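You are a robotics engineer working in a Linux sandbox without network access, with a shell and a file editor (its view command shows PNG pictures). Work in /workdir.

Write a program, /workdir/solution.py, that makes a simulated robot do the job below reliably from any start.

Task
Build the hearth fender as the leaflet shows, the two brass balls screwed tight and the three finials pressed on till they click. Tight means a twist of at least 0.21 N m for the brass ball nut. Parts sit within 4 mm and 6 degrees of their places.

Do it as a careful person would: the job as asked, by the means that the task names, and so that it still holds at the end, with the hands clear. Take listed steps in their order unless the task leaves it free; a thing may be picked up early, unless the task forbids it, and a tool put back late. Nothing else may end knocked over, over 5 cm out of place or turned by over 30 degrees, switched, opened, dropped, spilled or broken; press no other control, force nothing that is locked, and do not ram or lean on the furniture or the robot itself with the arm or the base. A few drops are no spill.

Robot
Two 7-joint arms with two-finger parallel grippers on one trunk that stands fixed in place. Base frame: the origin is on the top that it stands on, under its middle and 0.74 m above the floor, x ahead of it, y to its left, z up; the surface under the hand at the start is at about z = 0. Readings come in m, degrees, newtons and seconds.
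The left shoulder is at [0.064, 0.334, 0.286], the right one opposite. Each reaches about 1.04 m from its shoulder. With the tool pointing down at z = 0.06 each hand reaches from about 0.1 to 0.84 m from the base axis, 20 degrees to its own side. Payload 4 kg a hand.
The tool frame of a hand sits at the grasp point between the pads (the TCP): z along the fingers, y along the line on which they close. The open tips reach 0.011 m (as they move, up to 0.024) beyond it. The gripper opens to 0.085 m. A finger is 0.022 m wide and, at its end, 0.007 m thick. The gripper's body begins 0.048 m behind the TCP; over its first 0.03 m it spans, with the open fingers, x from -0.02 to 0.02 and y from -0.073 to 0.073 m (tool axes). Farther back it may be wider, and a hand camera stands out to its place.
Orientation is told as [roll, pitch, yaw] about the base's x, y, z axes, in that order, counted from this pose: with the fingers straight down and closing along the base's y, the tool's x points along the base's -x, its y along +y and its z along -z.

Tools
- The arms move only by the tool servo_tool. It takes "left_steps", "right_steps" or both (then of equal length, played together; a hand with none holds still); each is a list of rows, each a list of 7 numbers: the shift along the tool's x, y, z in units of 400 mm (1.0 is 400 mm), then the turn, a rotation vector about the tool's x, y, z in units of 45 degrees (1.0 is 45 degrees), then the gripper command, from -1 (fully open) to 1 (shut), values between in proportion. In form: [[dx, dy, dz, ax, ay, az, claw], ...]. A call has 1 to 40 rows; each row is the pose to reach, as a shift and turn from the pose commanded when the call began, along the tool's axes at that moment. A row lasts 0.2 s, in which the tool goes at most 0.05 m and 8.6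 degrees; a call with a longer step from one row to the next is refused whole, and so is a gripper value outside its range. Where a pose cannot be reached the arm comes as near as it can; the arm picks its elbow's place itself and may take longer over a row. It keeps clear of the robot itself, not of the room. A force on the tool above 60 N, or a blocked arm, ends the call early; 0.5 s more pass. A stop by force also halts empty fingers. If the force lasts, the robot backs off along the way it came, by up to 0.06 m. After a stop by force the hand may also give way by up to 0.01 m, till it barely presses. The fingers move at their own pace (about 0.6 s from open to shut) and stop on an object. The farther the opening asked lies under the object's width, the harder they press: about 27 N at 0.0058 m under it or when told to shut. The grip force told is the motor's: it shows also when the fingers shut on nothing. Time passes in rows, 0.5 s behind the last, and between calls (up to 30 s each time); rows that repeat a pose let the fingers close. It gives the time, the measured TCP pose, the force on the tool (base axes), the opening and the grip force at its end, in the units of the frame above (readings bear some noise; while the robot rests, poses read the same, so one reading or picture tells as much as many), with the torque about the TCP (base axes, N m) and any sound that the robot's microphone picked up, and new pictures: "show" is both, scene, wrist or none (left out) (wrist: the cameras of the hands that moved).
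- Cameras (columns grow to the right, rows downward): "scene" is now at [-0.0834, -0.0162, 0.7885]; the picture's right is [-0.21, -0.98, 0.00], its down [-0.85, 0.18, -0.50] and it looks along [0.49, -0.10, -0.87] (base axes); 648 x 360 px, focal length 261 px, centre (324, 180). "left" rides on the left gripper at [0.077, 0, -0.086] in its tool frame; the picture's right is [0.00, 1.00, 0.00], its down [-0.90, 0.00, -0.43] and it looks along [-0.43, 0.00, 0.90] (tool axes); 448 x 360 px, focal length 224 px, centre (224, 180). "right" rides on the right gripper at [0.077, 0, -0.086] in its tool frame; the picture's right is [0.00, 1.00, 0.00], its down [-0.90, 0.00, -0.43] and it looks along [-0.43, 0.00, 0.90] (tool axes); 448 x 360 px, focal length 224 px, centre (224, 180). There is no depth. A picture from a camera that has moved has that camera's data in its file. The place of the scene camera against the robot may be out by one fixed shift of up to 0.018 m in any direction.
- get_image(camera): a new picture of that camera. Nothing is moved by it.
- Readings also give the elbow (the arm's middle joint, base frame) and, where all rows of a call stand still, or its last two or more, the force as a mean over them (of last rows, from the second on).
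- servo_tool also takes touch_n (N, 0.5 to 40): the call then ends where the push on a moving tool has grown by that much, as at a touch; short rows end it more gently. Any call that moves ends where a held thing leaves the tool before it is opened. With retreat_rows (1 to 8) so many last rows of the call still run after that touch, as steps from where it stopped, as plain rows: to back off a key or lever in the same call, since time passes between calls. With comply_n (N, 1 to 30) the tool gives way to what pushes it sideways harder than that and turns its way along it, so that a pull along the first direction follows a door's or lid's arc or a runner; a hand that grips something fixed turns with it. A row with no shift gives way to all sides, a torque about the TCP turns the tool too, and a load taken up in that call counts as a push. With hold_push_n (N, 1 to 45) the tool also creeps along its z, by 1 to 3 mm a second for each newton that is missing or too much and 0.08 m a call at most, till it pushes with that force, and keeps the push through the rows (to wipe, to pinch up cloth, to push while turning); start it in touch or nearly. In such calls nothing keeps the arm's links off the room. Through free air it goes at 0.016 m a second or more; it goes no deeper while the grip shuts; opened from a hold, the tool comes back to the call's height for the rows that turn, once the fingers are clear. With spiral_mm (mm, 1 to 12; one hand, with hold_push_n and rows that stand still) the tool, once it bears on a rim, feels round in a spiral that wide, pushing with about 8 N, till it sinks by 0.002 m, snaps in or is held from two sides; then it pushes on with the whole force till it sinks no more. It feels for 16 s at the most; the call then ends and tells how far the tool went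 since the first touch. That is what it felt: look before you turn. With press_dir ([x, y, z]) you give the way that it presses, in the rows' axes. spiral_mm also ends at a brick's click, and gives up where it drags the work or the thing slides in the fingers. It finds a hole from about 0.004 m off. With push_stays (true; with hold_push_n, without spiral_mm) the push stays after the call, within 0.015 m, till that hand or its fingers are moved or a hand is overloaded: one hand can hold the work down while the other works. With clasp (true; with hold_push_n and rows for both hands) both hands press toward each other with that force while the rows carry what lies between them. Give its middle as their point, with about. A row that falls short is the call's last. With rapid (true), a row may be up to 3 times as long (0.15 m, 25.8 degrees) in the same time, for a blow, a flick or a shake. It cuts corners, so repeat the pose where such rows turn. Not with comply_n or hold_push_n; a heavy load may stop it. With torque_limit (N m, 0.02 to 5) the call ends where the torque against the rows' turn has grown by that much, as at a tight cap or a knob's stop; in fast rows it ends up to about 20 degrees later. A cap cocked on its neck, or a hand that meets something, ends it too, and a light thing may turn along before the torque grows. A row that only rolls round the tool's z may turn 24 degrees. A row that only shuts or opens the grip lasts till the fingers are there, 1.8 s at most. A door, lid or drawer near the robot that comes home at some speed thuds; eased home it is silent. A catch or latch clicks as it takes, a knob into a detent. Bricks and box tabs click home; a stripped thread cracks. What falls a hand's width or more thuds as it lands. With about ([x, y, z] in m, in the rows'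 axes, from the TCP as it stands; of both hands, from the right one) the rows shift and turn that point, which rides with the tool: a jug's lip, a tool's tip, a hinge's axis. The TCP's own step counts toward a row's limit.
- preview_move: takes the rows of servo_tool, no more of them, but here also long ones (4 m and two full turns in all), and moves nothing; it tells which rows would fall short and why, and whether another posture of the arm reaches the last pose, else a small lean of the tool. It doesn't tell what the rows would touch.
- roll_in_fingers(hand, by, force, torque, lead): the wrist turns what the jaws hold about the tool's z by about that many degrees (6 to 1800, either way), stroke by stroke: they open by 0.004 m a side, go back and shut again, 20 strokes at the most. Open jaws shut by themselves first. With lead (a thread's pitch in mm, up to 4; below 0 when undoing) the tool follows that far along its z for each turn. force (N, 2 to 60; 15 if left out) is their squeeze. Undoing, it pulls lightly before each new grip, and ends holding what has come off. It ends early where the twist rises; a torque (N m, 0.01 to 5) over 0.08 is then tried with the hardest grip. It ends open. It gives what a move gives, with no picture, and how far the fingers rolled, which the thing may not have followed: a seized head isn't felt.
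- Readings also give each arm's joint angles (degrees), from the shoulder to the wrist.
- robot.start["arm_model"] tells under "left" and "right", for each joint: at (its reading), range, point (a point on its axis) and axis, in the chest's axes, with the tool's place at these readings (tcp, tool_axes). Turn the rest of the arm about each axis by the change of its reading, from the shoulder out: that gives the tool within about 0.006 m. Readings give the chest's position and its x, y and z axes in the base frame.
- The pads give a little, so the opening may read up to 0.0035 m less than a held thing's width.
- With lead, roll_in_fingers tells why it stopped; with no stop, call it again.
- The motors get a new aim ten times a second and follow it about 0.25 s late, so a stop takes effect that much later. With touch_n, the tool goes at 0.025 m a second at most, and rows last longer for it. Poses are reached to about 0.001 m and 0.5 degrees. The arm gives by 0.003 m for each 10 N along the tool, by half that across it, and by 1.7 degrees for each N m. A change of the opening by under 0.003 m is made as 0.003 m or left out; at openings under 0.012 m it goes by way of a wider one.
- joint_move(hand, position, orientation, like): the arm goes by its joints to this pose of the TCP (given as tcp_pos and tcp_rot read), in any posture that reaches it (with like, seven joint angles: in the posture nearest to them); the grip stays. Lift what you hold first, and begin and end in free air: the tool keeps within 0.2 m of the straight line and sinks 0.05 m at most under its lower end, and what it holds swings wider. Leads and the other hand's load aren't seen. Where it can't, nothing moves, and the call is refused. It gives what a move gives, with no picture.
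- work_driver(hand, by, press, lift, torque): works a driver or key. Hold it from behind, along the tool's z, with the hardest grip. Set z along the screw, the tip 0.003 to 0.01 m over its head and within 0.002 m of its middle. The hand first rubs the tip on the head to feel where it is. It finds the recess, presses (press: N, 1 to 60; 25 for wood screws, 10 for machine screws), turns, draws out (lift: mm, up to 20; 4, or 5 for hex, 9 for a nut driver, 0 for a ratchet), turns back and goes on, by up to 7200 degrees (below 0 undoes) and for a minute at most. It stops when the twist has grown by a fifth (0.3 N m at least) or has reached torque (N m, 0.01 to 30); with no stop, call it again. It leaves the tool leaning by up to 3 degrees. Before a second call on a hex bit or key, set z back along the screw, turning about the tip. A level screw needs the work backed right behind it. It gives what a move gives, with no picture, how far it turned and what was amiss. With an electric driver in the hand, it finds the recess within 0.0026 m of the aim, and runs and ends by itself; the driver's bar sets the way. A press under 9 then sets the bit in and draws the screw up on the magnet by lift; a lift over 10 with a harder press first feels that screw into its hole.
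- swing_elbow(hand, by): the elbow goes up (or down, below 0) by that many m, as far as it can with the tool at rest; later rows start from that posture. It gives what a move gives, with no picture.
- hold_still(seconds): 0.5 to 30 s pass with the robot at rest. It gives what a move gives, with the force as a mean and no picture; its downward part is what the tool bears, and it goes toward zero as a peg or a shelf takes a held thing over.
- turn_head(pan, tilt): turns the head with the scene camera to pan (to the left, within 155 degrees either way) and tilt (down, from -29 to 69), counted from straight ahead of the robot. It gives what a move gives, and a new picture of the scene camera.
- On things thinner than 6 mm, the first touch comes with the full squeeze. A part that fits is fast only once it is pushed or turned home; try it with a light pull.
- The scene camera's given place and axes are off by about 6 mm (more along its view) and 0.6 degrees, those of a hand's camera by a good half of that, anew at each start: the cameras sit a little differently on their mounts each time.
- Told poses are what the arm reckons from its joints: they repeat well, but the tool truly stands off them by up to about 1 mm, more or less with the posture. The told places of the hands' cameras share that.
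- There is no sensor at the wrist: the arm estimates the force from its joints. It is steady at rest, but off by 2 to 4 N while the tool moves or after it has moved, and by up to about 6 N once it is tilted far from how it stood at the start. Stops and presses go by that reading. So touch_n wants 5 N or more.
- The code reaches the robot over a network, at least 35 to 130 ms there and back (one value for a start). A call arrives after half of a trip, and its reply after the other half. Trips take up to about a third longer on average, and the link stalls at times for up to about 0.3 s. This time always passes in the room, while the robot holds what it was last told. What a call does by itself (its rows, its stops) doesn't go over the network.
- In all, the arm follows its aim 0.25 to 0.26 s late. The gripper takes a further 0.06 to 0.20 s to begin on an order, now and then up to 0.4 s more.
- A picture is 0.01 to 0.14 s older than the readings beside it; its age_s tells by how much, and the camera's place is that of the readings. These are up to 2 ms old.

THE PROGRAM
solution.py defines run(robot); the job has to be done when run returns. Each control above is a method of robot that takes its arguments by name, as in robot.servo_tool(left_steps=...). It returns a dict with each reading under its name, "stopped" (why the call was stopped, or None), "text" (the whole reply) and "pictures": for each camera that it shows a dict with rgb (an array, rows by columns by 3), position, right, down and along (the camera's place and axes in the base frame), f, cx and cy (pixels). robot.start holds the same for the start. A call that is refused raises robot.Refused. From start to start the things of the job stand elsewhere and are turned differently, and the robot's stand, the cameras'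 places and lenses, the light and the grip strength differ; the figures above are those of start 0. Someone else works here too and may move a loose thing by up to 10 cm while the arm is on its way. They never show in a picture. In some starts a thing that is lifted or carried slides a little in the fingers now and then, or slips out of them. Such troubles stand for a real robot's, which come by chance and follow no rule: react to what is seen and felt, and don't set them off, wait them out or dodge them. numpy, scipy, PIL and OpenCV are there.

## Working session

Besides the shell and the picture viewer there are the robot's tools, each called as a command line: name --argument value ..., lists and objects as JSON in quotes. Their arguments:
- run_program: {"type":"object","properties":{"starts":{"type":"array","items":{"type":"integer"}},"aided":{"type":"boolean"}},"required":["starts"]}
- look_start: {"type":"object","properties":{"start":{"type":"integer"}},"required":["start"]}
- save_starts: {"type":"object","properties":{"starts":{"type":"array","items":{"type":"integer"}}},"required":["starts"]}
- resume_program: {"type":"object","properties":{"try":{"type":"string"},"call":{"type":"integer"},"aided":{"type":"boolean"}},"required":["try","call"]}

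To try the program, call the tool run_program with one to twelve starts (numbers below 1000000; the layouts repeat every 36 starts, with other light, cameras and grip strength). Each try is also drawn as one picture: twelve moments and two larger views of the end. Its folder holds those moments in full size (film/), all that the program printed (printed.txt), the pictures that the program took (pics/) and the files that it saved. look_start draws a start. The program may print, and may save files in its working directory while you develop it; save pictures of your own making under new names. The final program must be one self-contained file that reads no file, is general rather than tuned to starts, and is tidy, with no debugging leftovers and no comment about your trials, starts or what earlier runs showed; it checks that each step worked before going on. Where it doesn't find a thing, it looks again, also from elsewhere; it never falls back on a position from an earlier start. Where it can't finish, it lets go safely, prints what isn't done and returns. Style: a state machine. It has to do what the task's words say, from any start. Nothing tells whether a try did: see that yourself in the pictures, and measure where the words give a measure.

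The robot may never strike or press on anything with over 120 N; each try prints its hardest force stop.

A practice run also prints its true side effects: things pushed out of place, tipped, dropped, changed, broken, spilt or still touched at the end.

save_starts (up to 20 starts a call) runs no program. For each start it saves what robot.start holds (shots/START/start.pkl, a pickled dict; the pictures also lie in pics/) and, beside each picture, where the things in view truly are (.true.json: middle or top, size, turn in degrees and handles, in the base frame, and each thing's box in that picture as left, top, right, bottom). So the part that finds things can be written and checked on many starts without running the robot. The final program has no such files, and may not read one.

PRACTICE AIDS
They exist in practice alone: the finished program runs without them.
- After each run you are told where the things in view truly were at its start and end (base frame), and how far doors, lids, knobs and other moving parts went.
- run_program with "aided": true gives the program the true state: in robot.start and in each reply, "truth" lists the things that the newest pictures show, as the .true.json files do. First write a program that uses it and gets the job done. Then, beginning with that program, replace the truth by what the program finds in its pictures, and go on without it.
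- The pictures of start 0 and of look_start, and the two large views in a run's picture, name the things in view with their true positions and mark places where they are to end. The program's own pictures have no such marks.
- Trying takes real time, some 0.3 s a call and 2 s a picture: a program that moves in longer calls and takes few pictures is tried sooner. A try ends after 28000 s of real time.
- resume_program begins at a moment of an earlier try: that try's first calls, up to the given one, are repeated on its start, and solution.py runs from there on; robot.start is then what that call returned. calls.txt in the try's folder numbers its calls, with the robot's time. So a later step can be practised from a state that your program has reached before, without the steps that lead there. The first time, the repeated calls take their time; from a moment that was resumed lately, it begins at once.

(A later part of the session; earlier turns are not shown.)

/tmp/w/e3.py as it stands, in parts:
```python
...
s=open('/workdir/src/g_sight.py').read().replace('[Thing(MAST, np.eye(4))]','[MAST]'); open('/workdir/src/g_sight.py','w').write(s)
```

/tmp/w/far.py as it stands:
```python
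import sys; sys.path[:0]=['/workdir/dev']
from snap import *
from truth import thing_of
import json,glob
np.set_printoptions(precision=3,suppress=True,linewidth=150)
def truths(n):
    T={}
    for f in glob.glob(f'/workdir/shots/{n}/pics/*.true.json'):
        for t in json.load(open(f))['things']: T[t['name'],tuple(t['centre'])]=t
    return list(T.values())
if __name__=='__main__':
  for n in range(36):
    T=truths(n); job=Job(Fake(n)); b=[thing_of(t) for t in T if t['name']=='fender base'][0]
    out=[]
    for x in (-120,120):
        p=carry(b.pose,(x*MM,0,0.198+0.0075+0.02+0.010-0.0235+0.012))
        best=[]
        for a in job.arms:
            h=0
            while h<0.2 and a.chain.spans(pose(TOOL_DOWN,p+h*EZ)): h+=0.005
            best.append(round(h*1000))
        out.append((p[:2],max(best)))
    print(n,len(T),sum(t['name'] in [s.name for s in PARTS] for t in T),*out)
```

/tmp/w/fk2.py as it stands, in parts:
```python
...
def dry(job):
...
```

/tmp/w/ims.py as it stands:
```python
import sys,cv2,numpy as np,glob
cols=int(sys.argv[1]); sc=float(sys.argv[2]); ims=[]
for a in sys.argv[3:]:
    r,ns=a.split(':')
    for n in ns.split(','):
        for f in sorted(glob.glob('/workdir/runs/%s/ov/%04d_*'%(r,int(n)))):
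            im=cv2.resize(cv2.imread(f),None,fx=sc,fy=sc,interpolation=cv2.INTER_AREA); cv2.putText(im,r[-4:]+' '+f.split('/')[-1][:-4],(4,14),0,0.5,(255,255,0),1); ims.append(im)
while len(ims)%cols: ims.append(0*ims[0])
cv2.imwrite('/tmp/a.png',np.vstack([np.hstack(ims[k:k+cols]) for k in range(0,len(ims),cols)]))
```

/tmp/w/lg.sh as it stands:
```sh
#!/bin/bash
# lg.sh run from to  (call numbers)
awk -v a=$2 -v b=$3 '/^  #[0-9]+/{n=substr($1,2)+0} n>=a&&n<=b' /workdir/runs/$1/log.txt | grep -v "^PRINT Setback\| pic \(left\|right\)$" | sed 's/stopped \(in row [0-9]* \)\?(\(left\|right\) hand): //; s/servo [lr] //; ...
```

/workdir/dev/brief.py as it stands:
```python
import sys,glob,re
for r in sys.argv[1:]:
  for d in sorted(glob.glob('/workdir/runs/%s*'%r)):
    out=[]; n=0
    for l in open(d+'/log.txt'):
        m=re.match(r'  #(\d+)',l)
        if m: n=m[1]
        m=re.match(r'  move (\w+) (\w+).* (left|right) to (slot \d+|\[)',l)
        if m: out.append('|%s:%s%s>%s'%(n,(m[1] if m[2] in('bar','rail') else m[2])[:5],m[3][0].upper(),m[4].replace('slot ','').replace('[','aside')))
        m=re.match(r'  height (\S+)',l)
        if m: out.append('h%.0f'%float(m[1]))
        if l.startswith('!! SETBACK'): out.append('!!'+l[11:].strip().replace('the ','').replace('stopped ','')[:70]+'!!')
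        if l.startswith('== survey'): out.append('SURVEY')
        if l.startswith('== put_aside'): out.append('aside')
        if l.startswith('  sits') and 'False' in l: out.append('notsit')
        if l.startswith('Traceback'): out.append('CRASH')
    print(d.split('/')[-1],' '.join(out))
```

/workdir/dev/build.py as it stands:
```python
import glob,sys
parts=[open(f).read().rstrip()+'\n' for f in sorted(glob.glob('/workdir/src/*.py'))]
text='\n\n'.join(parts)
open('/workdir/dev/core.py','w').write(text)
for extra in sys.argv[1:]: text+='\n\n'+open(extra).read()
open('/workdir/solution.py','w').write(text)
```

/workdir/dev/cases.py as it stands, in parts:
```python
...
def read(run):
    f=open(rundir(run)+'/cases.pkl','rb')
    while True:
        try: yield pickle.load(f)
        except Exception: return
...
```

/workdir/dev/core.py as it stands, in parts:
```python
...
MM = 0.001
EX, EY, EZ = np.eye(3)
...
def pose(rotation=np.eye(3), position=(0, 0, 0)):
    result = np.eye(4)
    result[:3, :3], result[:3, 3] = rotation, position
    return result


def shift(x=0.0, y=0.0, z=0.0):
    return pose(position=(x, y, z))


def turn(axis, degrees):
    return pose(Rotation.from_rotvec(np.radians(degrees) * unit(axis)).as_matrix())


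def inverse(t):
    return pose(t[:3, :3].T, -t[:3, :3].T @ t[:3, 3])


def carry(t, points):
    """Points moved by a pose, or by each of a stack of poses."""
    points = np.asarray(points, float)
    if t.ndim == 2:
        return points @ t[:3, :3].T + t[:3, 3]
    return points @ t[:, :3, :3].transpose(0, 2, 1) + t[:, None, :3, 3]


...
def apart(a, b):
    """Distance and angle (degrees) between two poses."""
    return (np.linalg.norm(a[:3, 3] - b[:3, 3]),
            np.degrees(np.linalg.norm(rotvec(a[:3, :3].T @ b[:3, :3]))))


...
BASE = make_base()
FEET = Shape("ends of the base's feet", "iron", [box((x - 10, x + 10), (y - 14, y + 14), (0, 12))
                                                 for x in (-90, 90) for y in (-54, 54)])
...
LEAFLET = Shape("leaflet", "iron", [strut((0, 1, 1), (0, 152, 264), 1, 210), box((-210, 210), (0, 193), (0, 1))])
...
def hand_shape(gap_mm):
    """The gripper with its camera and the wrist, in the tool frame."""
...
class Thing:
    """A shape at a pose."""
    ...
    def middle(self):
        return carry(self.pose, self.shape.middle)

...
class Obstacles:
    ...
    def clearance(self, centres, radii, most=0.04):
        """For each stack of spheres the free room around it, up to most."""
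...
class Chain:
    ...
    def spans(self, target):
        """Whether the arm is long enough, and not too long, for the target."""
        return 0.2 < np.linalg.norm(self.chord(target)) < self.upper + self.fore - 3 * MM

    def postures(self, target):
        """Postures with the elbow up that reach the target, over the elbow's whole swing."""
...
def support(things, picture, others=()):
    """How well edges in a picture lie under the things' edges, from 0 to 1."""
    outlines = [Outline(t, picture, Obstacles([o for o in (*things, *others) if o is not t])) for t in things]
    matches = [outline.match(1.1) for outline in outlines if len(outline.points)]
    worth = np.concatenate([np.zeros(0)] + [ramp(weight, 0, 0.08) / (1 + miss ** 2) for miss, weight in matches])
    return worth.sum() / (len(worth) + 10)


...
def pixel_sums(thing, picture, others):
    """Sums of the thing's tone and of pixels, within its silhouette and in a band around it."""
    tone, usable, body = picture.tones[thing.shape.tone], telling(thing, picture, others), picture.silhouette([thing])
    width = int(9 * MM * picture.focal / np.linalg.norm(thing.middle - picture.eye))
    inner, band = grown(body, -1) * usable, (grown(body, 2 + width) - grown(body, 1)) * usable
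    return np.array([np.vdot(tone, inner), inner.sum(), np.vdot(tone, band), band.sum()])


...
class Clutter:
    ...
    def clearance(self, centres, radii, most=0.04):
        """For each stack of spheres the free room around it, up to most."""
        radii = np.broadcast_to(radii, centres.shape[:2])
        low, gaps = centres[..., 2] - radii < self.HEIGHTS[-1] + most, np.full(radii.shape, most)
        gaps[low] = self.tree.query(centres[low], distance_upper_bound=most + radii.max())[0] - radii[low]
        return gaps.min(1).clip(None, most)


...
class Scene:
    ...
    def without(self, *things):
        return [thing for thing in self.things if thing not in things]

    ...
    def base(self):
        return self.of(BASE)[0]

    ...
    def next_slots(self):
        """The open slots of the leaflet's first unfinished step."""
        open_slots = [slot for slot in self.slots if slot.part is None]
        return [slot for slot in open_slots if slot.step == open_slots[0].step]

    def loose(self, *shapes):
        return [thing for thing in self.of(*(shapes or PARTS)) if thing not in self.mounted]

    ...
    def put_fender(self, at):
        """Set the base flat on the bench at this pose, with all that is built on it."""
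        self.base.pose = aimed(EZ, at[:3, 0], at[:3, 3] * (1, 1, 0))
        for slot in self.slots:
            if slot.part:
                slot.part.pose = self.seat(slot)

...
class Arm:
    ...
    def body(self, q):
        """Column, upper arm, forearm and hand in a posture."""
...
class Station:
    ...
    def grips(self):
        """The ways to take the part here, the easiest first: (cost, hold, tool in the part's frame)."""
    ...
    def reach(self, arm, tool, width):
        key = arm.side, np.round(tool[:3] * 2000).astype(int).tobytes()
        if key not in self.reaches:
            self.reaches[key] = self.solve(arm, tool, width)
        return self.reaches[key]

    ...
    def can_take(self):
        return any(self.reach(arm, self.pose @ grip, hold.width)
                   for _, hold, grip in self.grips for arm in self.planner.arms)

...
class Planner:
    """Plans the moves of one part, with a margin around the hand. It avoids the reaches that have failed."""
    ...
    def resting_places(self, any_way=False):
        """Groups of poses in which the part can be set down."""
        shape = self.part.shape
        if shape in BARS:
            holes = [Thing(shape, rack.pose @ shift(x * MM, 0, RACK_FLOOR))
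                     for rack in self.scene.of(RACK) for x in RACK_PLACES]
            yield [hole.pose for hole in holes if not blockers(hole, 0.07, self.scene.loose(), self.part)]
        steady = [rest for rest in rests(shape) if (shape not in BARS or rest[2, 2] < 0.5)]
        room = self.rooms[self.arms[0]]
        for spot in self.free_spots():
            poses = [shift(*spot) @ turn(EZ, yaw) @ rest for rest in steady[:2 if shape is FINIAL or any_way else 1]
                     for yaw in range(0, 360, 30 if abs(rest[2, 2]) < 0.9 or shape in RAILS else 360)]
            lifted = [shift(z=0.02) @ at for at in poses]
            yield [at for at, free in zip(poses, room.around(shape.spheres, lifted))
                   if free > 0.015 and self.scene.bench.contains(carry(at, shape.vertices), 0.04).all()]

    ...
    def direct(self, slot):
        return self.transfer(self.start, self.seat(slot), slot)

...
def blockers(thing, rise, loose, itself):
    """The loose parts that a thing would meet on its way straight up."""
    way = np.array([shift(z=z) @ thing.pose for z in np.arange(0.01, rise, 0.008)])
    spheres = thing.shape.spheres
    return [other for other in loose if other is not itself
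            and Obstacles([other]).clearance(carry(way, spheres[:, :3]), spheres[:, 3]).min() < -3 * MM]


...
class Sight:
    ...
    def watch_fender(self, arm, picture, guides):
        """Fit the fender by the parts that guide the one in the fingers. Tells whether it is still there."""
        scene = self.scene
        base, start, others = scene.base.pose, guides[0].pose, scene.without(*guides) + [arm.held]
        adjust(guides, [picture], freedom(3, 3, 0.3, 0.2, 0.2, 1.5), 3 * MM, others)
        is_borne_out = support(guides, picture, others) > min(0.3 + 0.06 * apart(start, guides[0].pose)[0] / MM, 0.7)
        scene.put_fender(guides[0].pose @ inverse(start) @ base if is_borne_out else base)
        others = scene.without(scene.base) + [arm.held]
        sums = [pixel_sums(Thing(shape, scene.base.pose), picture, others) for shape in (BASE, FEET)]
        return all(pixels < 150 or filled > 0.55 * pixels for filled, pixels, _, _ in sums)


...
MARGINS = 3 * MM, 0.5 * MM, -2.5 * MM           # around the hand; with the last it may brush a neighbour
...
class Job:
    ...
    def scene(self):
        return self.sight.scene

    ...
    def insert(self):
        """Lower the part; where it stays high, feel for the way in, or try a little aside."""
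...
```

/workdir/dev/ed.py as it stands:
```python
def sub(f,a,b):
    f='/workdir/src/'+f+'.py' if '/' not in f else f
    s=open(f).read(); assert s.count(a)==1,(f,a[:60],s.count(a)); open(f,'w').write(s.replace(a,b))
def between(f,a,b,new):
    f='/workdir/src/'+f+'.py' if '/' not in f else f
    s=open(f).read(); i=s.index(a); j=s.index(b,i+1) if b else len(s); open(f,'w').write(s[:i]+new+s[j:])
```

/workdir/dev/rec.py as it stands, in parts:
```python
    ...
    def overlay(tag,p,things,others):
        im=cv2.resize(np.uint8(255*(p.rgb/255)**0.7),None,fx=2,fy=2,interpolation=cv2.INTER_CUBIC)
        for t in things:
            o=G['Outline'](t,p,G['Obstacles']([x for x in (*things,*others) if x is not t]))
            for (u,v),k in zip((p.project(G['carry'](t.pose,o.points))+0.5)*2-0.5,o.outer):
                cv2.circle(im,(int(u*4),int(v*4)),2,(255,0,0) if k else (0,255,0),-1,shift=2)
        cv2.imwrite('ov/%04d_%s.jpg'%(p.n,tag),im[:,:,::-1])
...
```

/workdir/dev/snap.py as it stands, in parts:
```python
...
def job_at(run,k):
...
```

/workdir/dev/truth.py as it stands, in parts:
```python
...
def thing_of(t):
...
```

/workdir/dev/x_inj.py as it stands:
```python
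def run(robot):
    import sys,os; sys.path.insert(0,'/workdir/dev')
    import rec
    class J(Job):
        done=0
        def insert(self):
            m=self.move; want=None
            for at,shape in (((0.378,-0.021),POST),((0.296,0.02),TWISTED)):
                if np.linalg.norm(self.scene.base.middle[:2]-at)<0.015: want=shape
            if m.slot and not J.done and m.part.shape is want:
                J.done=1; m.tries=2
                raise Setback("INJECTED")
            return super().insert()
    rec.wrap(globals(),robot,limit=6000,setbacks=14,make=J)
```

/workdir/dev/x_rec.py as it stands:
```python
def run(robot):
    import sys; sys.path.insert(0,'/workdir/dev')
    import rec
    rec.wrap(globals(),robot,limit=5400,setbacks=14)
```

```bash
cd /workdir && python3 dev/brief.py 022 | grep -v "start175\|start170" | sed 's/!!left arm was on its way[^!]*!!/!!slipped on way!!/g; s/!!right arm was on its way[^!]*!!/!!slipped on way!!/g'; sed -n '220,250p' runs/022_start159/log.txt | cut -c1-190
```

```text
022_start150 SURVEY |65:postL>0 h3 |104:postL>1 !!collared post has slipped out!! |128:postL>1 h0 |160:knuckR>2 h3 |195:twistL>3 h0 |229:twistL>4 h0 |261:channR>5 h-0 |293:ringR>6 h3 |328:ringL>7 h0 |361:ringR>8 h-0 |390:ringR>9 h0 |420:brassL>10 h-0 |465:ballR>11 h10 h2 |494:ballR>12 h7 h-1 |553:finiaL>13 h0 h-1 |585:finiaL>14 h1 h-0 |613:finiaR>15 h1 h-7
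022_start157 SURVEY |67:postR>0 h0 |106:postL>1 h0 |141:twistR>3 h0 |176:twistL>4 h6 |214:brassL>aside |241:knuckR>aside !!knuckled bar is not where it was!! |263:knuckR>aside |288:knuckL>2 h-0 |324:channL>5 h0 |355:ringL>6 h-1 |384:ringR>7 h0 |416:ringL>8 h-0 |449:ringR>aside |475:ringR>9 h0 |504:brassL>10 h-1 |565:ballR>11 h8 h2 |592:ballR>12 h8 h2 |646:finiaL>13 h0 h-1 |677:finiaL>14 h-0 h-2 |709:finiaR>aside |745:finiaL>15 h0 h-1
022_start159 SURVEY |62:postL>0 h-0 |98:postL>1 h-1 |131:knuckR>2 !!fender is not where it was!! aside aside aside |181:knuckL>2 h-0 |214:twistL>3 h0 |247:twistL>4 h-0 |280:channR>5 h0 |312:ringR>6 h0 |341:ringR>7 h1 notsit |377:ringL>8 h0 |406:ringL>9 h1 |435:brassL>10 h-1 |481:ballR>11 h7 h0 |508:ballR>12 h7 h0 |564:finiaR>13 !!bud finial is not where it was!! |605:finiaR>13 h2 h0 |633:finiaR>14 h0 h-1 |663:finiaL>15 h2 h0
022_start163 SURVEY |66:postR>0 h0 |99:postR>1 h0 |132:knuckL>2 !!slipped on way!! |155:twistR>3 h2 |189:twistR>4 h0 |236:knuckL>aside !!slipped on way!! |260:knuckL>2 !!knuckled bar has slipped out!! |279:knuckL>2 h32 h8 |355:channL>5 h-0 |390:ringL>6 h-0 |419:ringR>7 h-1 |455:ringR>8 !!slipped on way!! |477:ringR>8 h-0 |507:ringR>aside |534:ringR>9 h-0 |564:brassR>10 h-0 |612:ballR>11 h7 h1 |641:ballR>12 h7 h1 |715:finiaL>13 h1 h-0 |744:finiaL>14 h2 h-0 |772:finiaL>15 h4 h-5
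022_start164 SURVEY |71:postR>0 h0 |103:postR>1 h1 |146:twistR>3 h1 |179:knuckR>aside h-1 |214:knuckR>2 h-1 |247:twistR>4 h0 |280:channR>5 h0 |308:ringR>6 h1 |338:ringR>7 h0 |366:ringR>8 h1 |397:ringR>9 h1 |428:brassR>10 h-0 |474:ballR>11 h7 h1 |502:ballR>12 h7 h-0 |567:finiaR>13 h0 h-1 |593:finiaL>14 h0 h-1 |630:finiaR>aside |663:finiaR>15 h1 h-1
022_start167 SURVEY |73:postL>0 h1 |111:postL>1 h1 |143:knuckL>2 h-1 |175:twistL>3 h0 |208:twistL>4 h-0 |246:channL>5 h3 |284:ringR>6 h3 |326:ringR>7 h0 |355:ringR>8 h0 |384:ringR>9 h4 |420:brassR>10 h-1 |462:ballL>11 h5 h-1 |496:ballR>12 h8 h1 |557:finiaR>13 !!bud finial has slipped out!! |602:finiaL>13 h2 h-0 |631:finiaL>14 h3 h1 |660:finiaL>15 h2 h-3
022_start171 SURVEY |77:postL>0 aside |123:postR>0 h0 |157:postL>aside |180:postR>1 h-0 |217:knuckL>2 h-1 |262:twistL>3 h0 |295:twistL>4 h0 |328:channL>5 h-0 |356:ringL>6 h1 notsit |391:ringR>7 h0 notsit |427:ringR>8 h-0 |456:ringR>9 h0 |484:brassL>10 h-0 |556:ballR>11 h8 h-0 |582:ballL>aside |614:ballL>12 h7 h2 |671:finiaR>13 h-0 h-2 |701:finiaR>14 h1 h-1 |728:finiaR>15 h2 h0
022_start173 SURVEY |70:postL>0 h0 |105:postL>1 h0 |139:twistL>3 h-0 |182:twistL>4 h-0 |225:brassL>aside |251:knuckL>aside h-1 |284:knuckL>2 h0 |318:channL>5 h1 |352:ringR>6 h-0 notsit |387:ringR>7 h-0 |415:ringL>8 h-0 |446:ringL>9 h-0 notsit |482:brassL>10 h-0 |529:ballL>11 h6 h-1 |560:ballR>12 h8 h1 |614:finiaL>13 h1 h-2 |644:finiaR>14 h3 h-8 |675:finiaL>aside |715:finiaR>15 !!bud finial has slipped out!! |744:finiaR>15 h0 h-2
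022_start177 SURVEY |67:postL>0 h0 |103:postL>1 h-0 |136:knuckL>aside |160:knuckL>2 h-2 |191:twistL>3 h0 |224:twistL>4 !!twisted bar is not where it was!! |244:twistL>4 h-0 |276:channL>5 h-0 |304:ringL>6 h0 |333:ringR>7 h-0 |364:ringR>8 h-1 |392:ringL>9 h-0 notsit |429:brassR>10 h-1 |483:ballR>11 h7 h-1 |513:ballL>12 h7 h2 |575:finiaL>13 !!fingers did not shut on bud finial!! |627:finiaL>13 h-1 h-2 |667:finiaR>14 h3 h0 |698:finiaL>15 h3 h1
022_start178 SURVEY |59:postL>0 h1 |93:postL>1 h3 |123:knuckL>2 h5 |159:twistL>3 h2 |193:twistL>4 h0 |226:channL>5 h1 |255:ringL>6 h-0 |283:ringR>7 h-1 |318:ringR>8 !!slipped on way!! |338:ringL>8 h0 |367:ringR>aside |392:ringR>9 h-0 notsit |426:brassL>10 h1 |477:ballR>11 h8 h2 |504:ballL>aside |536:ballL>12 h8 h2 |586:finiaR>13 h2 h-2 |614:finiaR>14 h2 h-0 |643:finiaR>15 h4 h-4
  TRUE over knuckled bar in tool [0.3, 0.3, 0.9] tilt 0 believed 0 gap 0.012
  fender True 0.0 [0.0, 0.0, 0.0] [0.0, 0.0, 0.0] err [-0.8, 1.4, 0.0]
  #152 servo r t352 [0.3408, 0.0584, 0.3677] [-0.2, -45.1, -4.6] F [0.3, 1.5, -1.8] g 0.012  
  #153 servo r t360 [0.3422, 0.0599, 0.1849] [0.3, -45.0, -5.0] F [0.4, 1.8, -1.3] g 0.012 {'touch_n': 10} 
  #154 pic right
  TRUE over knuckled bar in tool [0.9, 0.5, 0.6] tilt 1 believed 0 gap 0.012
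  fender False 0.83 [1.7, 0.7, 0.0] [0.0, 0.0, 0.0] err [-0.3, -0.3, 0.0]
!! SETBACK the fender is not where it was
PRINT Setback: the fender is not where it was
== recover cpu 57 real 569
  #155 servo r t369 [0.3404, 0.0575, 0.3676] [0.5, -45.4, -5.1] F [1.2, 3.7, -2.1] g 0.012 {'touch_n': 18} 
== put_aside cpu 57 real 581
== bring cpu 57 real 581
  put lean 50 cost 2.5
== bring cpu 62 real 585
  put lean 50 cost 2.5
== put_aside cpu 62 real 585
== bring cpu 62 real 585
  put lean 50 cost 1.8
== bring cpu 68 real 592
  put lean 50 cost 1.8
== put_aside cpu 68 real 592
== bring cpu 68 real 592
  #156 joint r t383 [0.267, 0.0538, 0.2901] [14.2, -21.8, -51.6] F [1.2, 0.1, -1.1] g 0.012  
  #157 joint r t386 [0.1762, 0.0655, 0.2456] [4.4, -9.0, -93.8] F [1.3, 1.2, -1.6] g 0.012  
  #158 joint r t388 [0.0844, 0.0946, 0.2378] [-6.6, -17.6, -136.5] F [1.7, -0.7, -2.3] g 0.012  
  #159 joint r t391 [0.0094, 0.1429, 0.2657] [2.9, -37.5, 176.0] F [2.0, -0.2, -3.3] g 0.012  
  #160 joint r t393 [-0.0153, 0.1669, 0.2488] [43.1, -39.5, 109.5] F [1.1, -2.3, -2.3] g 0.012  
  #161 joint r t396 [0.0143, 0.1923, 0.2212] [64.4, -7.0, 60.6] F [1.7, -1.1, -1.3] g 0.012  
  #162 joint r t398 [0.0716, 0.1797, 0.1604] [55.9, 34.0, 19.4] F [0.0, -1.1, -2.9] g 0.012  
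  #163 joint r t400 [0.114, 0.1018, 0.08] [-0.2, 49.8, -60.1] F [0.5, -0.3, -1.7] g 0.012  
```

```bash
cd /workdir && bash /tmp/w/lg.sh 022_start177 575 592 175 | grep -v "^    "; echo; bash /tmp/w/lg.sh 022_start173 715 730 175| grep -v "^    "; echo; bash /tmp/w/lg.sh 022_start167 557 573 175| grep -v "^    "; python3 /tmp/w/ims.py 2 0.7 022_start159:151,154
```

```text
== look_again
== choose
  move bud finial [.285 .176 .012] z[0.9 -0.44 0.02] 0.98 left to slot 13 cost 3.9 grip [-.015 0.0 .027] lean 34 open .048
== approach
  #576 t1551 [.3041 .1421 .1201] [0.0 1.5 -60.1] F [-0.3 0.4 -0.8] g .048  
  #577 joint l t1552 [.3659 .2224 .1907] [0.0 1.4 -60.1] F [-0.8 -0.3 -0.6] g .048  
  #578 joint l t1560 [.3256 .1572 .0858] [0.3 -34.1 154.0] F [-0.6 0.2 -0.6] g .048  
  #579 t1561 [.3267 .1561 .0855] [-0.5 -33.9 154.5] F [-1.3 -0.3 -1.0] g .048  
  pre bud finial [.285 .176 .012] z[0.9 -0.45 0.02] 0.98 support 0.57 like [0.93 0.0] moved [0.0 -0.2 -0.1] [0.6 0.0 0.1] err [1.1 0.1 0.1] 
== grip
  #582 t1562 [.312 .1621 .0637] [0.3 -34.1 153.5] F [-0.9 -0.4 -0.4] g .048  
  #583 t1565 [.2909 .174 .028] [0.0 -33.7 153.2] F [-0.2 0.3 -0.3] g .048 T10 
  #584 t1566 [.2901 .1739 .0277] [-0.2 -34.4 153.8] F [-1.1 0.4 0.5] g .048  
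  #585 t1568 [.2904 .1733 .0275] [-0.2 -34.3 153.8] F [-0.4 -0.2 -1.1] g 0.0  
!! SETBACK the fingers did not shut on the bud finial
== recover
  #586 t1569 [.2904 .1733 .0275] [-0.2 -34.3 153.8] F [-0.4 -0.3 -1.1] g 0.01  
  #587 t1572 [.3209 .1586 .0777] [-0.2 -34.3 153.8] F [-1.6 0.2 -1.6] g 0.01 T15 
== look_again
  #588 t1574 [.3206 .1587 .0772] [-0.2 -34.3 153.8] F [-1.6 0.2 -1.7] g .0852  
  #589 joint l t1575 [.3754 .2429 .1476] [-0.1 -34.2 153.8] F [-0.1 -1.0 -1.6] g .0852  
  #590 joint l t1577 [.3462 .1404 .2492] [0.0 -18.6 150.1] F [-1.2 0.5 -1.3] g .0852  
  #592 joint l t1582 [.2341 .1403 .2487] [0.0 -18.5 30.1] F [-0.4 -1.0 0.0] g .0852  

== look_again
== choose
  move bud finial [.197 -0.0 .011] z[0.15 0.96 -0.24] 0.98 right to slot 15 cost 5.1 grip [-.016 0.0 .026] lean 49 open .048
== approach
  #716 t1676 [.431 -.249 .8528] [33.8 76.4 -146.3] F [4.6 1.4 1.7] g .048  
  #717 joint l t1678 [.1973 -.0009 .1974] [0.0 -18.6 -149.8] F [-0.1 -1.0 1.2] g .0847  
  #718 joint l t1682 [.4309 .2493 .8534] [-32.4 76.5 147.3] F [-0.9 -0.4 -1.5] g .0847  
  #719 joint r t1685 [.4125 -.0691 .4566] [2.4 15.6 -138.9] F [1.6 0.4 0.7] g .048  
  #720 joint r t1688 [.1538 -.0801 .2708] [0.5 -49.0 -99.2] F [1.5 2.4 1.6] g .048  
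  #721 joint r t1690 [.2071 0.06 .0709] [-0.3 -49.2 -98.7] F [0.7 2.4 0.8] g .048  
  #722 t1691 [.2059 .0618 .0714] [0.4 -49.0 -98.7] F [0.5 2.1 1.5] g .048  
  pre bud finial [.197 -.002 .011] z[0.15 0.96 -0.24] 0.98 support 0.63 like [0.96 0.02] moved [0.3 0.4 -1.3] [0.2 -0.0 -0.3] err [1.8 -1.6 1.0] 
== grip
  #725 t1692 [.2037 .0409 .0555] [0.4 -48.9 -99.2] F [0.3 1.1 1.8] g .048  
  #726 t1694 [.1977 .0075 .0255] [-0.3 -48.9 -98.6] F [1.1 2.9 1.6] g .048 T10 
  #727 t1696 [.1987 .0078 .0256] [-0.3 -48.8 -98.6] F [0.5 2.8 2.4] g .0235  
== lift
  #728 t1698 [.1987 .0075 .0512] [-0.3 -48.8 -98.6] F [0.7 1.9 1.6] g 0.0 T18 the held thing left the tool; the commanded pose is now the measured one
!! SETBACK the bud finial has slipped out
== recover
  #729 t1699 [.1986 .0073 .0512] [-0.3 -48.8 -98.6] F [0.6 2.0 1.6] g .0099  
  #730 t1702 [.2054 .052 .0918] [-0.3 -48.8 -98.6] F [1.0 2.6 1.9] g .0099 T15 
== look_again

== look_again
== choose
  move bud finial [.058 .067 .012] z[0.96 0.27 0.02] 0.95 right to slot 13 cost 3.6 grip [-.012 0.0 .031] lean 54 open .048
== approach
  #558 t1451 [.0592 .106 .1209] [-0.1 1.7 89.9] F [1.8 0.2 0.8] g .0479  
  #559 joint r t1452 [.0602 .1064 .2206] [-0.2 1.8 89.8] F [1.9 2.2 -0.4] g .0479  
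  #560 joint r t1455 [.1225 .0855 .0655] [0.1 53.9 15.9] F [-2.5 0.9 2.7] g .0479  
  #561 t1456 [.122 .0845 .0652] [0.2 53.9 16.0] F [-2.1 1.9 2.1] g .0479  
  pre bud finial [.059 .067 .012] z[0.96 0.28 0.02] 0.95 support 0.66 like [0.99 0.0] moved [0.0 -0.2 0.3] [-0.4 -0.0 0.2] err [-0.3 0.1 0.1] 
== grip
  #564 t1457 [.103 .0807 .0512] [-0.7 54.1 15.4] F [-1.3 3.3 1.2] g .0479  
  #565 t1460 [.0681 .0694 .025] [-0.2 54.0 16.1] F [-2.0 3.4 2.4] g .0479 T10 
  #566 t1461 [.0684 .0702 .024] [0.7 53.9 16.7] F [-1.9 2.5 0.9] g .0479  
  #567 t1462 [.0684 .0701 .0238] [0.6 53.9 16.7] F [-1.5 2.1 0.7] g .0235  
== lift
  #568 t1465 [.0685 0.07 .0645] [0.7 53.8 16.7] F [-2.3 1.1 1.1] g 0.0 T18 the held thing left the tool; the commanded pose is now the measured one
!! SETBACK the bud finial has slipped out
== recover
  #569 t1466 [.0686 .0703 .0646] [0.7 53.8 16.7] F [-2.2 1.2 0.8] g .0101  
  #570 t1469 [.1153 .0826 .0996] [0.7 53.8 16.7] F [-3.0 0.9 1.3] g .0101 T15 
== look_again
  #571 t1471 [.1153 .0827 .0995] [0.7 53.8 16.7] F [-3.5 3.1 0.9] g .0851  
  #572 joint r t1473 [.0773 .0852 .2574] [0.0 1.6 59.9] F [1.5 0.6 -0.8] g .0851  
```

View /tmp/a.png

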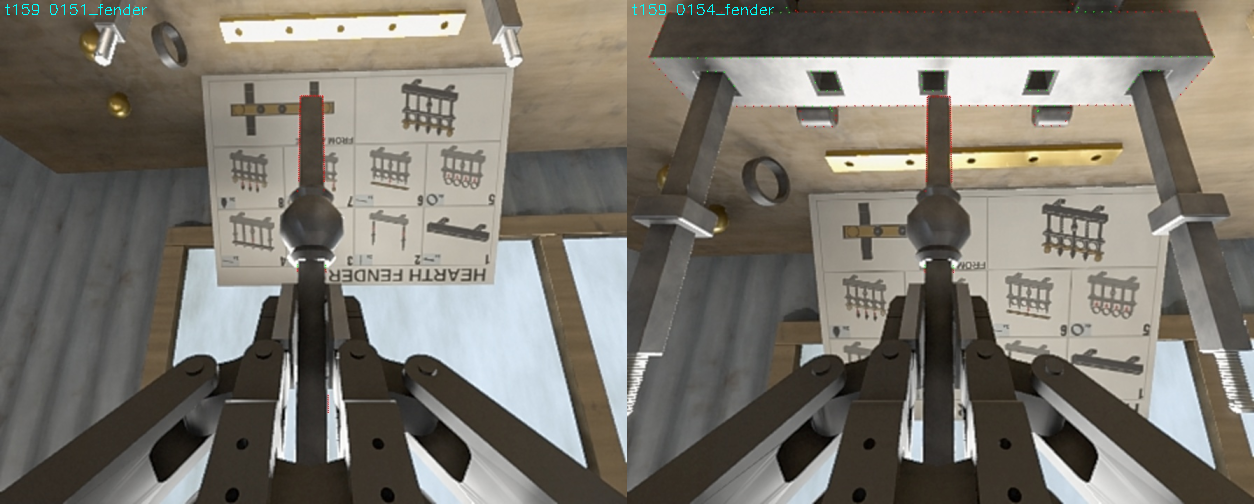

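```bash
cd /workdir && cat > /tmp/w/e1.py <<'EOF'
import sys; sys.path.insert(0,'/workdir/dev')
from ed import *
between('g_sight','''        is_borne_out = support''',None,'''        edges = support(guides, picture, others)
        is_borne_out = edges > min(0.3 + 0.06 * apart(start, guides[0].pose)[0] / MM, 0.7)
        scene.put_fender(guides[0].pose @ inverse(start) @ base if is_borne_out else base)
        others = scene.without(scene.base) + [arm.held]
        sums = [pixel_sums(Thing(shape, scene.base.pose), picture, others) for shape in (BASE, FEET)]
        return edges > 0.62 or all(pixels < 150 or filled > 0.55 * pixels for filled, pixels, _, _ in sums)
''')
EOF
python3 /tmp/w/e1.py; bash /tmp/w/lg.sh 022_start177 590 628 175 | grep "finial"; sleep 420; cat /tmp/w/fa.txt /tmp/w/fb.txt
```

```text
    bud finial [.152 -0.09 .012] z[-0.89 -0.46 0.02] 0.98
    bud finial [0.08 -.092 .012] z[0.69 0.73 0.02] 0.98
    bud finial [0.38 .187 .011] z[0.94 -0.22 -0.24] 0.98
  move bud finial [.151 -.092 .012] z[-0.89 -0.46 0.02] 0.98 left to slot 13 cost 4.2 grip [-.014 0.0 .029] lean 44 open .048
020_start108 poR0 poR1 knL*7 knL6 twR1 twR1 chL2 riR0 riR1 riL3 riR*2 riR1 brR1 nuR0 nuR*3 nuR1 fiL4 fiL5 fiR*2 fiL5 | The fender is built. 48s
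015_start1 poL0 poL0 knR6 twL0 twL1 chL2 riL1 riL1 riR1 riR1 brL4 nuL0 nuL1 fiR4 fiR6 fiR5 fiL*2 fiL5 | The fender is built. 50s
017_start74 poR0 poR0 knR*5 knR0 twR0 twR1 chL*3 chR2 riR0 riR1 riR1 riL1 | NO PLAN for brass rail 28s
015_start3 poL0 poL0 knL*3 knR5 twL0 twL0 chR2 riL0 riL1 riL1 riR1 brL1 nuL1 nuR1 fiR4 fiL4 fiR4 fiL4 fiL4 fiR4 | The fender is built. 91s
017_start76 poR0 poR0 knR*5 knR0 twR1 twR1 chL2 riR1 riR1 riR1 riL1 brR1 nuR0 nuR*5 nuL1 fiR4 fiL6 fiR*2 fiL5 | The fender is built. 50s
020_start113 poL0 poL0 knL*5 knL7 twL0 twL1 chR2 riL1 riL0 riR1 riR1 brL1 nuL0 nuR*3 nuR0 fiR3 fiR4 fiR4 | The fender is built. 51s
022_start150 poL0 poL0 knR5 twL0 twL0 chR2 riR0 riL0 riR1 riR1 brL1 nuR1 nuL*1 nuR*5 nuL0 fiL4 fiL6 fiR7 | The fender is built. 70s
017_start79 poL1 poL0 knR5 twL0 twL0 chR2 riR0 riL1 riR1 riL1 brL1 nuR1 nuL*2 nuL0 fiL4 fiR4 fiR7 | The fender is built. 41s
020_start116 poL3 poR2 knL*3 knL6 twR1 twR4 chL2 riL0 riR1 riL1 riL1 brR*6 brL1 nuL1 nuL*4 nuR2 fiR4 fiR4 fiL5 | The fender is built. 49s
020_start117 poL0 poL1 knL*9 knL1 twL0 twL1 chR2 riL0 riL1 riL1 riR1 brL1 nuL1 nuR*3 nuL1 fiR3 fiL4 fiL4 | The fender is built. 44s
017_start88 poL1 poL0 knR6 twL0 twL1 chL2 riR1 riL1 riR1 riL1 brL1 nuR0 nuL1 fiR4 fiR4 fiR8 fiR8 fiR*2 fiR6 | The fender is built. 48s
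020_start125 poL1 poL1 knL1 twL0 twL0 chL2 riR1 riR1 riR1 riR1 brL1 nuL1 nuL*3 nuL0 fiL4 fiL4 fiL4 fiR4 fiR4 fiR4 | The fender is built. 79s
022_start163 poR3 poR3 knL8 twR2 twR4 chL2 riL1 riR1 riR1 riR1 brR1 nuR2 nuR1 fiR4 fiL4 fiL5 | The fender is built. 35s
022_start164 poR1 poR1 twR0 knR*7 knR0 twR0 chR2 riR1 riR1 riR1 riR1 brR1 nuR0 nuR0 fiR5 fiR*1 fiL5 fiL*3 fiR5 | The fender is built. 82s
020_start129 poL0 poL1 knL6 twL0 twL1 chR2 riL0 riL1 riL1 riR1 brL1 nuR*3 nuL0 nuR*4 nuL1 fiR4 fiL5 fiL6 | The fender is built. 41s
022_start167 poL2 poL2 knL7 twL1 twL3 chL3 riR1 riR1 riL1 riR1 brR1 nuL1 nuR2 fiL3 fiR4 fiL4 | The fender is built. 37s
022_start170 poR0 poR0 knR*5 knR0 twR0 twR0 chL*5 chR2 riR0 riR0 riR1 riR1 brR1 nuR*3 nuR0 nuR*3 nuR1 fiR4 fiL6 fiR*5 fiR0 | The fender is built. 41s
022_start171 poL1 poL0 knL6 twR1 twL0 chL2 riL1 riR1 riR1 riL1 brL1 nuR0 nuL*1 nuL1 fiR5 fiR5 fiR5 | The fender is built. 40s
020_start136 poL1 poL1 knL*5 knR1 twL1 twR1 chR2 riR1 riR1 riL1 riL*5 riL0 brL1 nuR1 nuL*3 nuR1 fiR4 fiR4 fiL4 | The fender is built. 64s
022_start173 poL0 poL1 twL0 twL0 brL*2 knL*10 knL1 chL2 riR1 riL1 riR1 riL1 brL1 nuR*3 nuL1 nuR*1 nuL*3 nuR0 fiL4 fiL*2 fiR5 fiL*3 fiR5 | The fender is built. 94s
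```

```bash
cd /workdir && python3 dev/build.py dev/x_rec.py; python3 dev/brief.py 017_start74 | cut -c1-600; cat > /tmp/w/d2.py <<'EOF'
import sys; sys.path[:0]=['/workdir/dev','/tmp/w']
from fk2 import *
job=job_at(sys.argv[1],0); print(dry(job))
sc=job.scene; print([s.shape.name for s in sc.next_slots])
for t in sc.things: print(t.shape.name,t.middle.round(3),t.pose[:3,0].round(2))
part=sc.loose(sc.next_slots[0].shape)[0]
for margin in MARGINS[::2]:
    P=Planner(sc,job.arms,part,[],margin)
    st=P.start; print(margin,'can take',st.can_take(),'blockers',blockers(part,0.05,sc.loose(),part), 'failed',len(job.failed))
    print('direct',P.direct(sc.next_slots[0]))
    for arm in job.arms:
        room=P.rooms[arm]
        for cost,hold,grip in st.grips[:0]:
            tool=st.pose@grip
            r=st.reach(arm,tool,hold.width)
            sp=hand_shape(round(hold.width/MM)+8).spheres; c=carry(np.array([tool]),sp[:,:3])
            print(margin,arm.side,'%.1f'%cost,np.round(tool[:3,3],3),np.round(tool[:3,2],2),np.round(tool[:3,0],1),'spans',arm.chain.spans(tool),'things %.0f body %.0f clut %.0f'%(1000*room.things.clearance(c,sp[:,3])[0],1000*room.body.clearance(c,sp[:,3],0.1)[0],1000*sc.clutter.clearance(c,sp[:,3])[0]),len(arm.chain.postures(tool)),bool(r))
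pickle.dump([(t.shape.name,t.pose) for t in sc.things],open('/tmp/w/stuck.pkl','wb'))
EOF
python3 /tmp/w/d2.py 017_start74
```

```text
017_start74 SURVEY
poR0 poR0 knR*5 knR0 twR0 twR1 chL*3 chR2 riR0 riR1 riR1 riL1 | NO PLAN for brass rail 38s
['brass rail']
fender base [ 0.381 -0.321  0.023] [-0.01  1.    0.  ]
bar block [0.375 0.025 0.02 ] [-0.15 -0.99  0.  ]
ring block [ 0.27  -0.584  0.008] [-0.  1. -0.]
leaflet [0.64  0.562 0.132] [ 0. -1.  0.]
brass rail [ 0.512 -0.196  0.004] [ 0.02 -1.   -0.  ]
brass ball nut [ 0.511 -0.503  0.015] [-0.41  0.13 -0.9 ]
brass ball nut [ 0.416 -0.512  0.017] [-0.51 -0.86 -0.  ]
bud finial [ 0.169 -0.288  0.012] [-0.01 -0.02 -1.  ]
bud finial [ 0.462 -0.758  0.012] [-0.01 -0.01 -1.  ]
bud finial [ 0.563 -0.664  0.012] [ 0.01  0.01 -1.  ]
collared post [ 0.382 -0.441  0.114] [-0.01  1.    0.  ]
collared post [ 0.38  -0.201  0.114] [-0.01  1.    0.  ]
knuckled bar [ 0.381 -0.321  0.114] [-0.01  1.    0.  ]
twisted bar [ 0.382 -0.381  0.114] [-0.01  1.    0.  ]
twisted bar [ 0.381 -0.261  0.114] [-0.01  1.    0.  ]
channel rail [ 0.381 -0.321  0.14 ] [-0.01  1.    0.  ]
forged ring [ 0.381 -0.351  0.165] [-0.01  1.    0.  ]
forged ring [ 0.381 -0.291  0.165] [-0.01  1.    0.  ]
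forged ring [ 0.382 -0.411  0.165] [-0.01  1.    0.  ]
forged ring [ 0.38  -0.231  0.165] [-0.01  1.    0.  ]
0.003 can take False blockers [] failed 0
direct None
-0.0025 can take False blockers [] failed 0
direct None
```

```bash
cd /workdir && sed -i 's/st.grips\[:0\]/st.grips[:6 if arm.side=="right" else 0]/' /tmp/w/d2.py && python3 /tmp/w/d2.py 017_start74 | tail -16; grep -n "leaflet" runs/017_start74/log.txt; ls runs/017_start74;  cat /tmp/w/fa.txt /tmp/w/fb.txt | grep -c built; cat /tmp/w/fa.txt /tmp/w/fb.txt | grep -v "| The fender is built"
```

```text
0.003 can take False blockers [] failed 0
direct None
0.003 right 0.0 [ 0.512 -0.196  0.025] [ 0.  0. -1.] [ 0. -1. -0.] spans True things 32 body 100 clut -6 47 False
0.003 right 0.0 [ 0.512 -0.196  0.025] [ 0.  0. -1.] [-0.  1.  0.] spans True things 32 body 100 clut -6 47 False
0.003 right 0.5 [ 0.512 -0.211  0.025] [ 0.  0. -1.] [-0.  1.  0.] spans True things 30 body 100 clut -6 47 False
0.003 right 0.5 [ 0.512 -0.181  0.025] [ 0.  0. -1.] [ 0. -1. -0.] spans True things 39 body 100 clut -6 47 False
0.003 right 0.5 [ 0.512 -0.181  0.025] [ 0.  0. -1.] [-0.  1.  0.] spans True things 39 body 100 clut -6 47 False
0.003 right 0.5 [ 0.512 -0.211  0.025] [ 0.  0. -1.] [ 0. -1. -0.] spans True things 30 body 100 clut -6 47 False
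-0.0025 can take False blockers [] failed 0
direct None
-0.0025 right 0.0 [ 0.512 -0.196  0.025] [ 0.  0. -1.] [ 0. -1. -0.] spans True things 32 body 100 clut -6 47 False
-0.0025 right 0.0 [ 0.512 -0.196  0.025] [ 0.  0. -1.] [-0.  1.  0.] spans True things 32 body 100 clut -6 47 False
-0.0025 right 0.5 [ 0.512 -0.211  0.025] [ 0.  0. -1.] [-0.  1.  0.] spans True things 30 body 100 clut -6 47 False
-0.0025 right 0.5 [ 0.512 -0.181  0.025] [ 0.  0. -1.] [ 0. -1. -0.] spans True things 39 body 100 clut -6 47 False
-0.0025 right 0.5 [ 0.512 -0.181  0.025] [ 0.  0. -1.] [-0.  1.  0.] spans True things 39 body 100 clut -6 47 False
-0.0025 right 0.5 [ 0.512 -0.211  0.025] [ 0.  0. -1.] [ 0. -1. -0.] spans True things 30 body 100 clut -6 47 False
88:    leaflet [0.64, 0.562, 0.132] z[0.0, 0.0, 1.0] 0.35
calls.txt
cases.pkl
film
film.png
log.txt
ov
printed.txt
rec.pkl
snap_0081.pkl
solution.py
20
017_start74 poR0 poR0 knR*5 knR0 twR0 twR1 chL*3 chR2 riR0 riR1 riR1 riL1 | NO PLAN for brass rail 28s
```

```bash
cd /workdir && cat /tmp/w/sv.py | head -40; for r in runs/020_* runs/022_*; do echo -n "$(basename $r): "; awk '/== choose/{exit} /leaflet/{printf "%s ", $NF}' $r/log.txt; echo; done | paste -sd' '; grep -h "leaflet" runs/017_*/log.txt | awk '{printf "%s ", $NF}'
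```

```text
import os; os.environ['OPENBLAS_NUM_THREADS']='1'
import sys; sys.path[:0]=['/workdir/dev']
from recs import *
np.set_printoptions(precision=3,suppress=True)
for run in sys.argv[1:]:
    R=Run(run,upto=110).calibrated(); P=R.survey_pics(); s=R.snap(0)
    old=[Thing(SH[a],p) for a,p,_ in s['things']]
    sc=Scene(R.bench); sc.things=[Thing(t.shape,t.pose) for t in old if t.shape is BASE]
    sc.search(FIXTURES,P); sc.read_rack(P); sc.review(P); sc.search(PARTS,P); sc.review(P); sc.search(PARTS,P)
    print(run,'missing',[k.name for k in PARTS if sc.missing(k)])
    for t in sc.things:
        c=[(np.linalg.norm(o.middle-t.middle),x[2]) for o,x in zip(old,s['things']) if o.shape is t.shape]
        d,score=min(c) if c else (9,0)
        if d>0.004 or abs(score-t.score)>0.08 and t.shape is not BASE and not sc.stands_in_rack(t): print('   ',t.shape.name,t.middle,t.pose[:3,2],'%.2f was %.2f d %.3f'%(t.score,score,d))
020_start108: 0.94 0.56  020_start113: 0.89 0.30  020_start114: 0.96 0.41  020_start116: 0.66  020_start117: 0.83  020_start121: 0.98  020_start125: 0.89 0.33  020_start129: 0.72 0.30  020_start131: 0.94  020_start136: 0.88 0.33  020_start137: 0.47 0.35  020_start141: 0.80  022_start150: 0.97 0.31  022_start157: 0.94  022_start159: 0.93 0.43  022_start163: 0.74  022_start164: 0.96 0.82  022_start167: 0.71  022_start170: 0.96 0.95  022_start171: 0.32 0.84  022_start173: 0.95 0.32  022_start175: 0.89 0.80  022_start177: 0.77  022_start178: 0.84 0.40 
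0.31 0.36 0.59 0.59 0.59 0.95 0.68 0.35 0.48 0.49 0.97 0.29 0.95 0.64 0.52 0.75 0.54 0.32 0.90 0.72 
```

View /tmp/a.png

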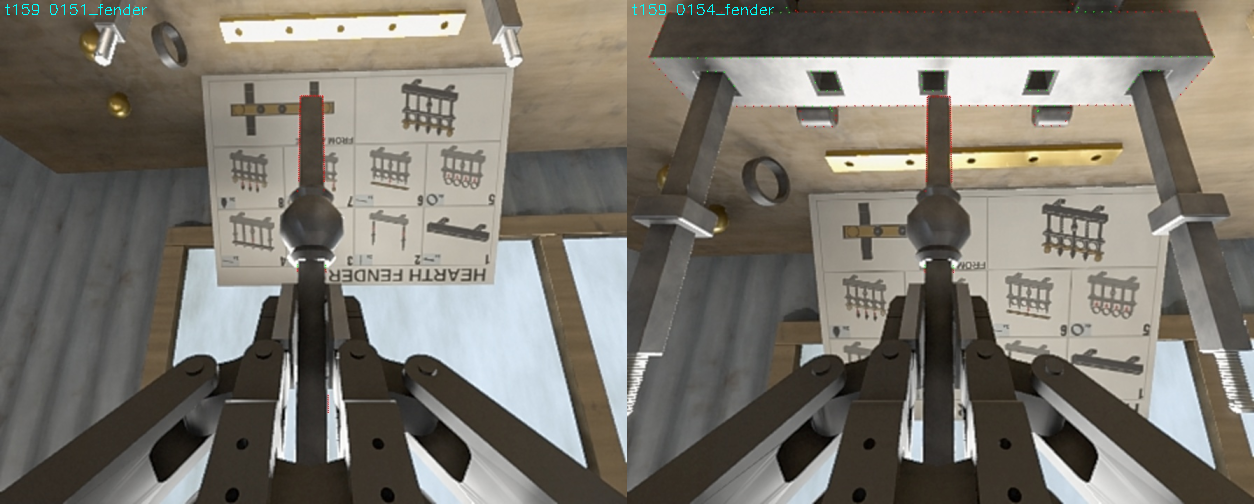

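```bash
cd /workdir && for r in runs/020_* runs/022_*; do echo -n "$(basename $r): "; awk '/== choose/{exit} /leaflet|fender base/{printf "%s%s %s | ", $(NF-6),$(NF-5),$NF}' $r/log.txt; echo; done; python3 - <<'EOF'
import re
s=open('/tmp/w/lf.py').read()
s=s.replace("T=[thing_of(t) for t in truths(n%36) if t['name']=='fender leaflet']","b=sc.base.middle; T=[Thing(LEAFLET,shift(0.641,b[1]+0.01,0)@turn(EZ,-90)@shift(y=-0.0965))]")
s=s.replace("overlay(p,[t],1)","overlay(p,[f],1)")
open('/tmp/w/lf.py','w').write(s)
EOF
python3 /tmp/w/lf.py 017_start74 022_start171 020_start137
```

```text
020_start108: [0.354,-0.173, 0.81 | [0.61,-0.248, 0.94 | [0.643,0.658, 0.56 | 
020_start113: [0.349,0.062, 0.80 | [0.643,0.141, 0.89 | [0.403,0.895, 0.30 | 
020_start114: [0.327,0.065, 0.49 | [0.645,0.071, 0.96 | [0.644,0.88, 0.41 | 
020_start116: [0.519,-0.029, 0.53 | [0.517,-0.291, 0.66 | 
020_start117: [0.36,0.166, 0.86 | [0.644,0.167, 0.83 | 
020_start121: [0.519,-0.007, 0.75 | [0.516,-0.291, 0.98 | 
020_start125: [0.317,0.068, 0.89 | [0.645,0.062, 0.89 | [0.307,0.894, 0.33 | 
020_start129: [0.331,0.062, 0.91 | [0.65,-0.036, 0.72 | [0.308,0.895, 0.30 | 
020_start131: [0.53,-0.013, 0.90 | [0.517,-0.301, 0.94 | 
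020_start136: [0.321,0.059, 0.85 | [0.644,-0.035, 0.88 | [0.305,0.894, 0.33 | 
020_start137: [0.372,0.081, 0.77 | [0.644,0.065, 0.47 | [0.308,0.896, 0.35 | 
020_start141: [0.499,0.005, 0.82 | [0.515,-0.292, 0.80 | 
022_start150: [0.329,0.066, 0.85 | [0.645,0.073, 0.97 | [0.407,0.896, 0.31 | 
022_start157: [0.518,-0.006, 0.72 | [0.515,-0.291, 0.94 | 
022_start159: [0.357,0.056, 0.84 | [0.642,0.094, 0.93 | [0.641,0.894, 0.43 | 
022_start163: [0.531,-0.031, 0.47 | [0.492,-0.3, 0.74 | 
022_start164: [0.37,-0.281, 0.88 | [0.652,-0.333, 0.96 | [0.64,0.594, 0.82 | 
022_start167: [0.528,-0.013, 0.57 | [0.515,-0.301, 0.71 | 
022_start170: [0.365,-0.356, 0.91 | [0.642,-0.335, 0.96 | [0.641,0.547, 0.95 | 
022_start171: [0.378,-0.021, 0.64 | [0.653,-0.016, 0.32 | [0.641,0.847, 0.84 | 
022_start173: [0.373,0.081, 0.83 | [0.644,0.065, 0.95 | [0.308,0.896, 0.32 | 
022_start175: [0.296,0.022, 0.90 | [0.603,0.013, 0.89 | [0.588,0.897, 0.80 | 
022_start177: [0.5,0.005, 0.93 | [0.518,-0.294, 0.77 | 
022_start178: [0.36,0.066, 0.90 | [0.641,0.087, 0.84 | [0.423,0.897, 0.40 | 
017_start74 [(array([0.641, 0.54 , 0.132]), np.float64(0.37)), (array([0.342, 0.659, 0.132]), np.float64(0.34))] true [array([ 0.641, -0.311,  0.132])]
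  at truth (np.float64(0.2728007209888484), np.float64(1.7558308380953)) (np.float64(0.23352719927404772), np.float64(0.05432615284281615)) 5
  refit [ 0.645 -0.321  0.132] 0.3092162090229552 (np.float64(0.5939937202414689), np.float64(1.6441257673939136)) (np.float64(0.24110602973930953), np.float64(0.01642021542345435))
022_start171 [(array([ 0.649, -0.015,  0.132]), np.float64(0.98)), (array([0.641, 0.847, 0.132]), np.float64(0.88))] true [array([ 0.641, -0.011,  0.132])]
  at truth (np.float64(0.14141760842690843), np.float64(1.258475422781942)) (np.float64(0.9051613969719915), np.float64(0.057000609468822634)) 5
  refit [ 0.649 -0.015  0.132] 0.9814560263182496 (np.float64(0.9814560263182496), np.float64(1.1561089618429383)) (np.float64(0.9487973885254134), np.float64(0.003596176689132619))
020_start137 [(array([0.641, 0.905, 0.132]), np.float64(0.47)), (array([0.308, 0.896, 0.132]), np.float64(0.44))] true [array([0.641, 0.091, 0.132])]
  at truth (np.float64(0.3974947618758869), np.float64(1.4153274962205453)) (np.float64(0.8752747788204519), np.float64(0.4539601384850152)) 5
  refit [0.643 0.091 0.132] 0.2694894085179604 (np.float64(0.3897699079724002), np.float64(1.4089302495607903)) (np.float64(0.8770850278875203), np.float64(0.447397349062269))
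```

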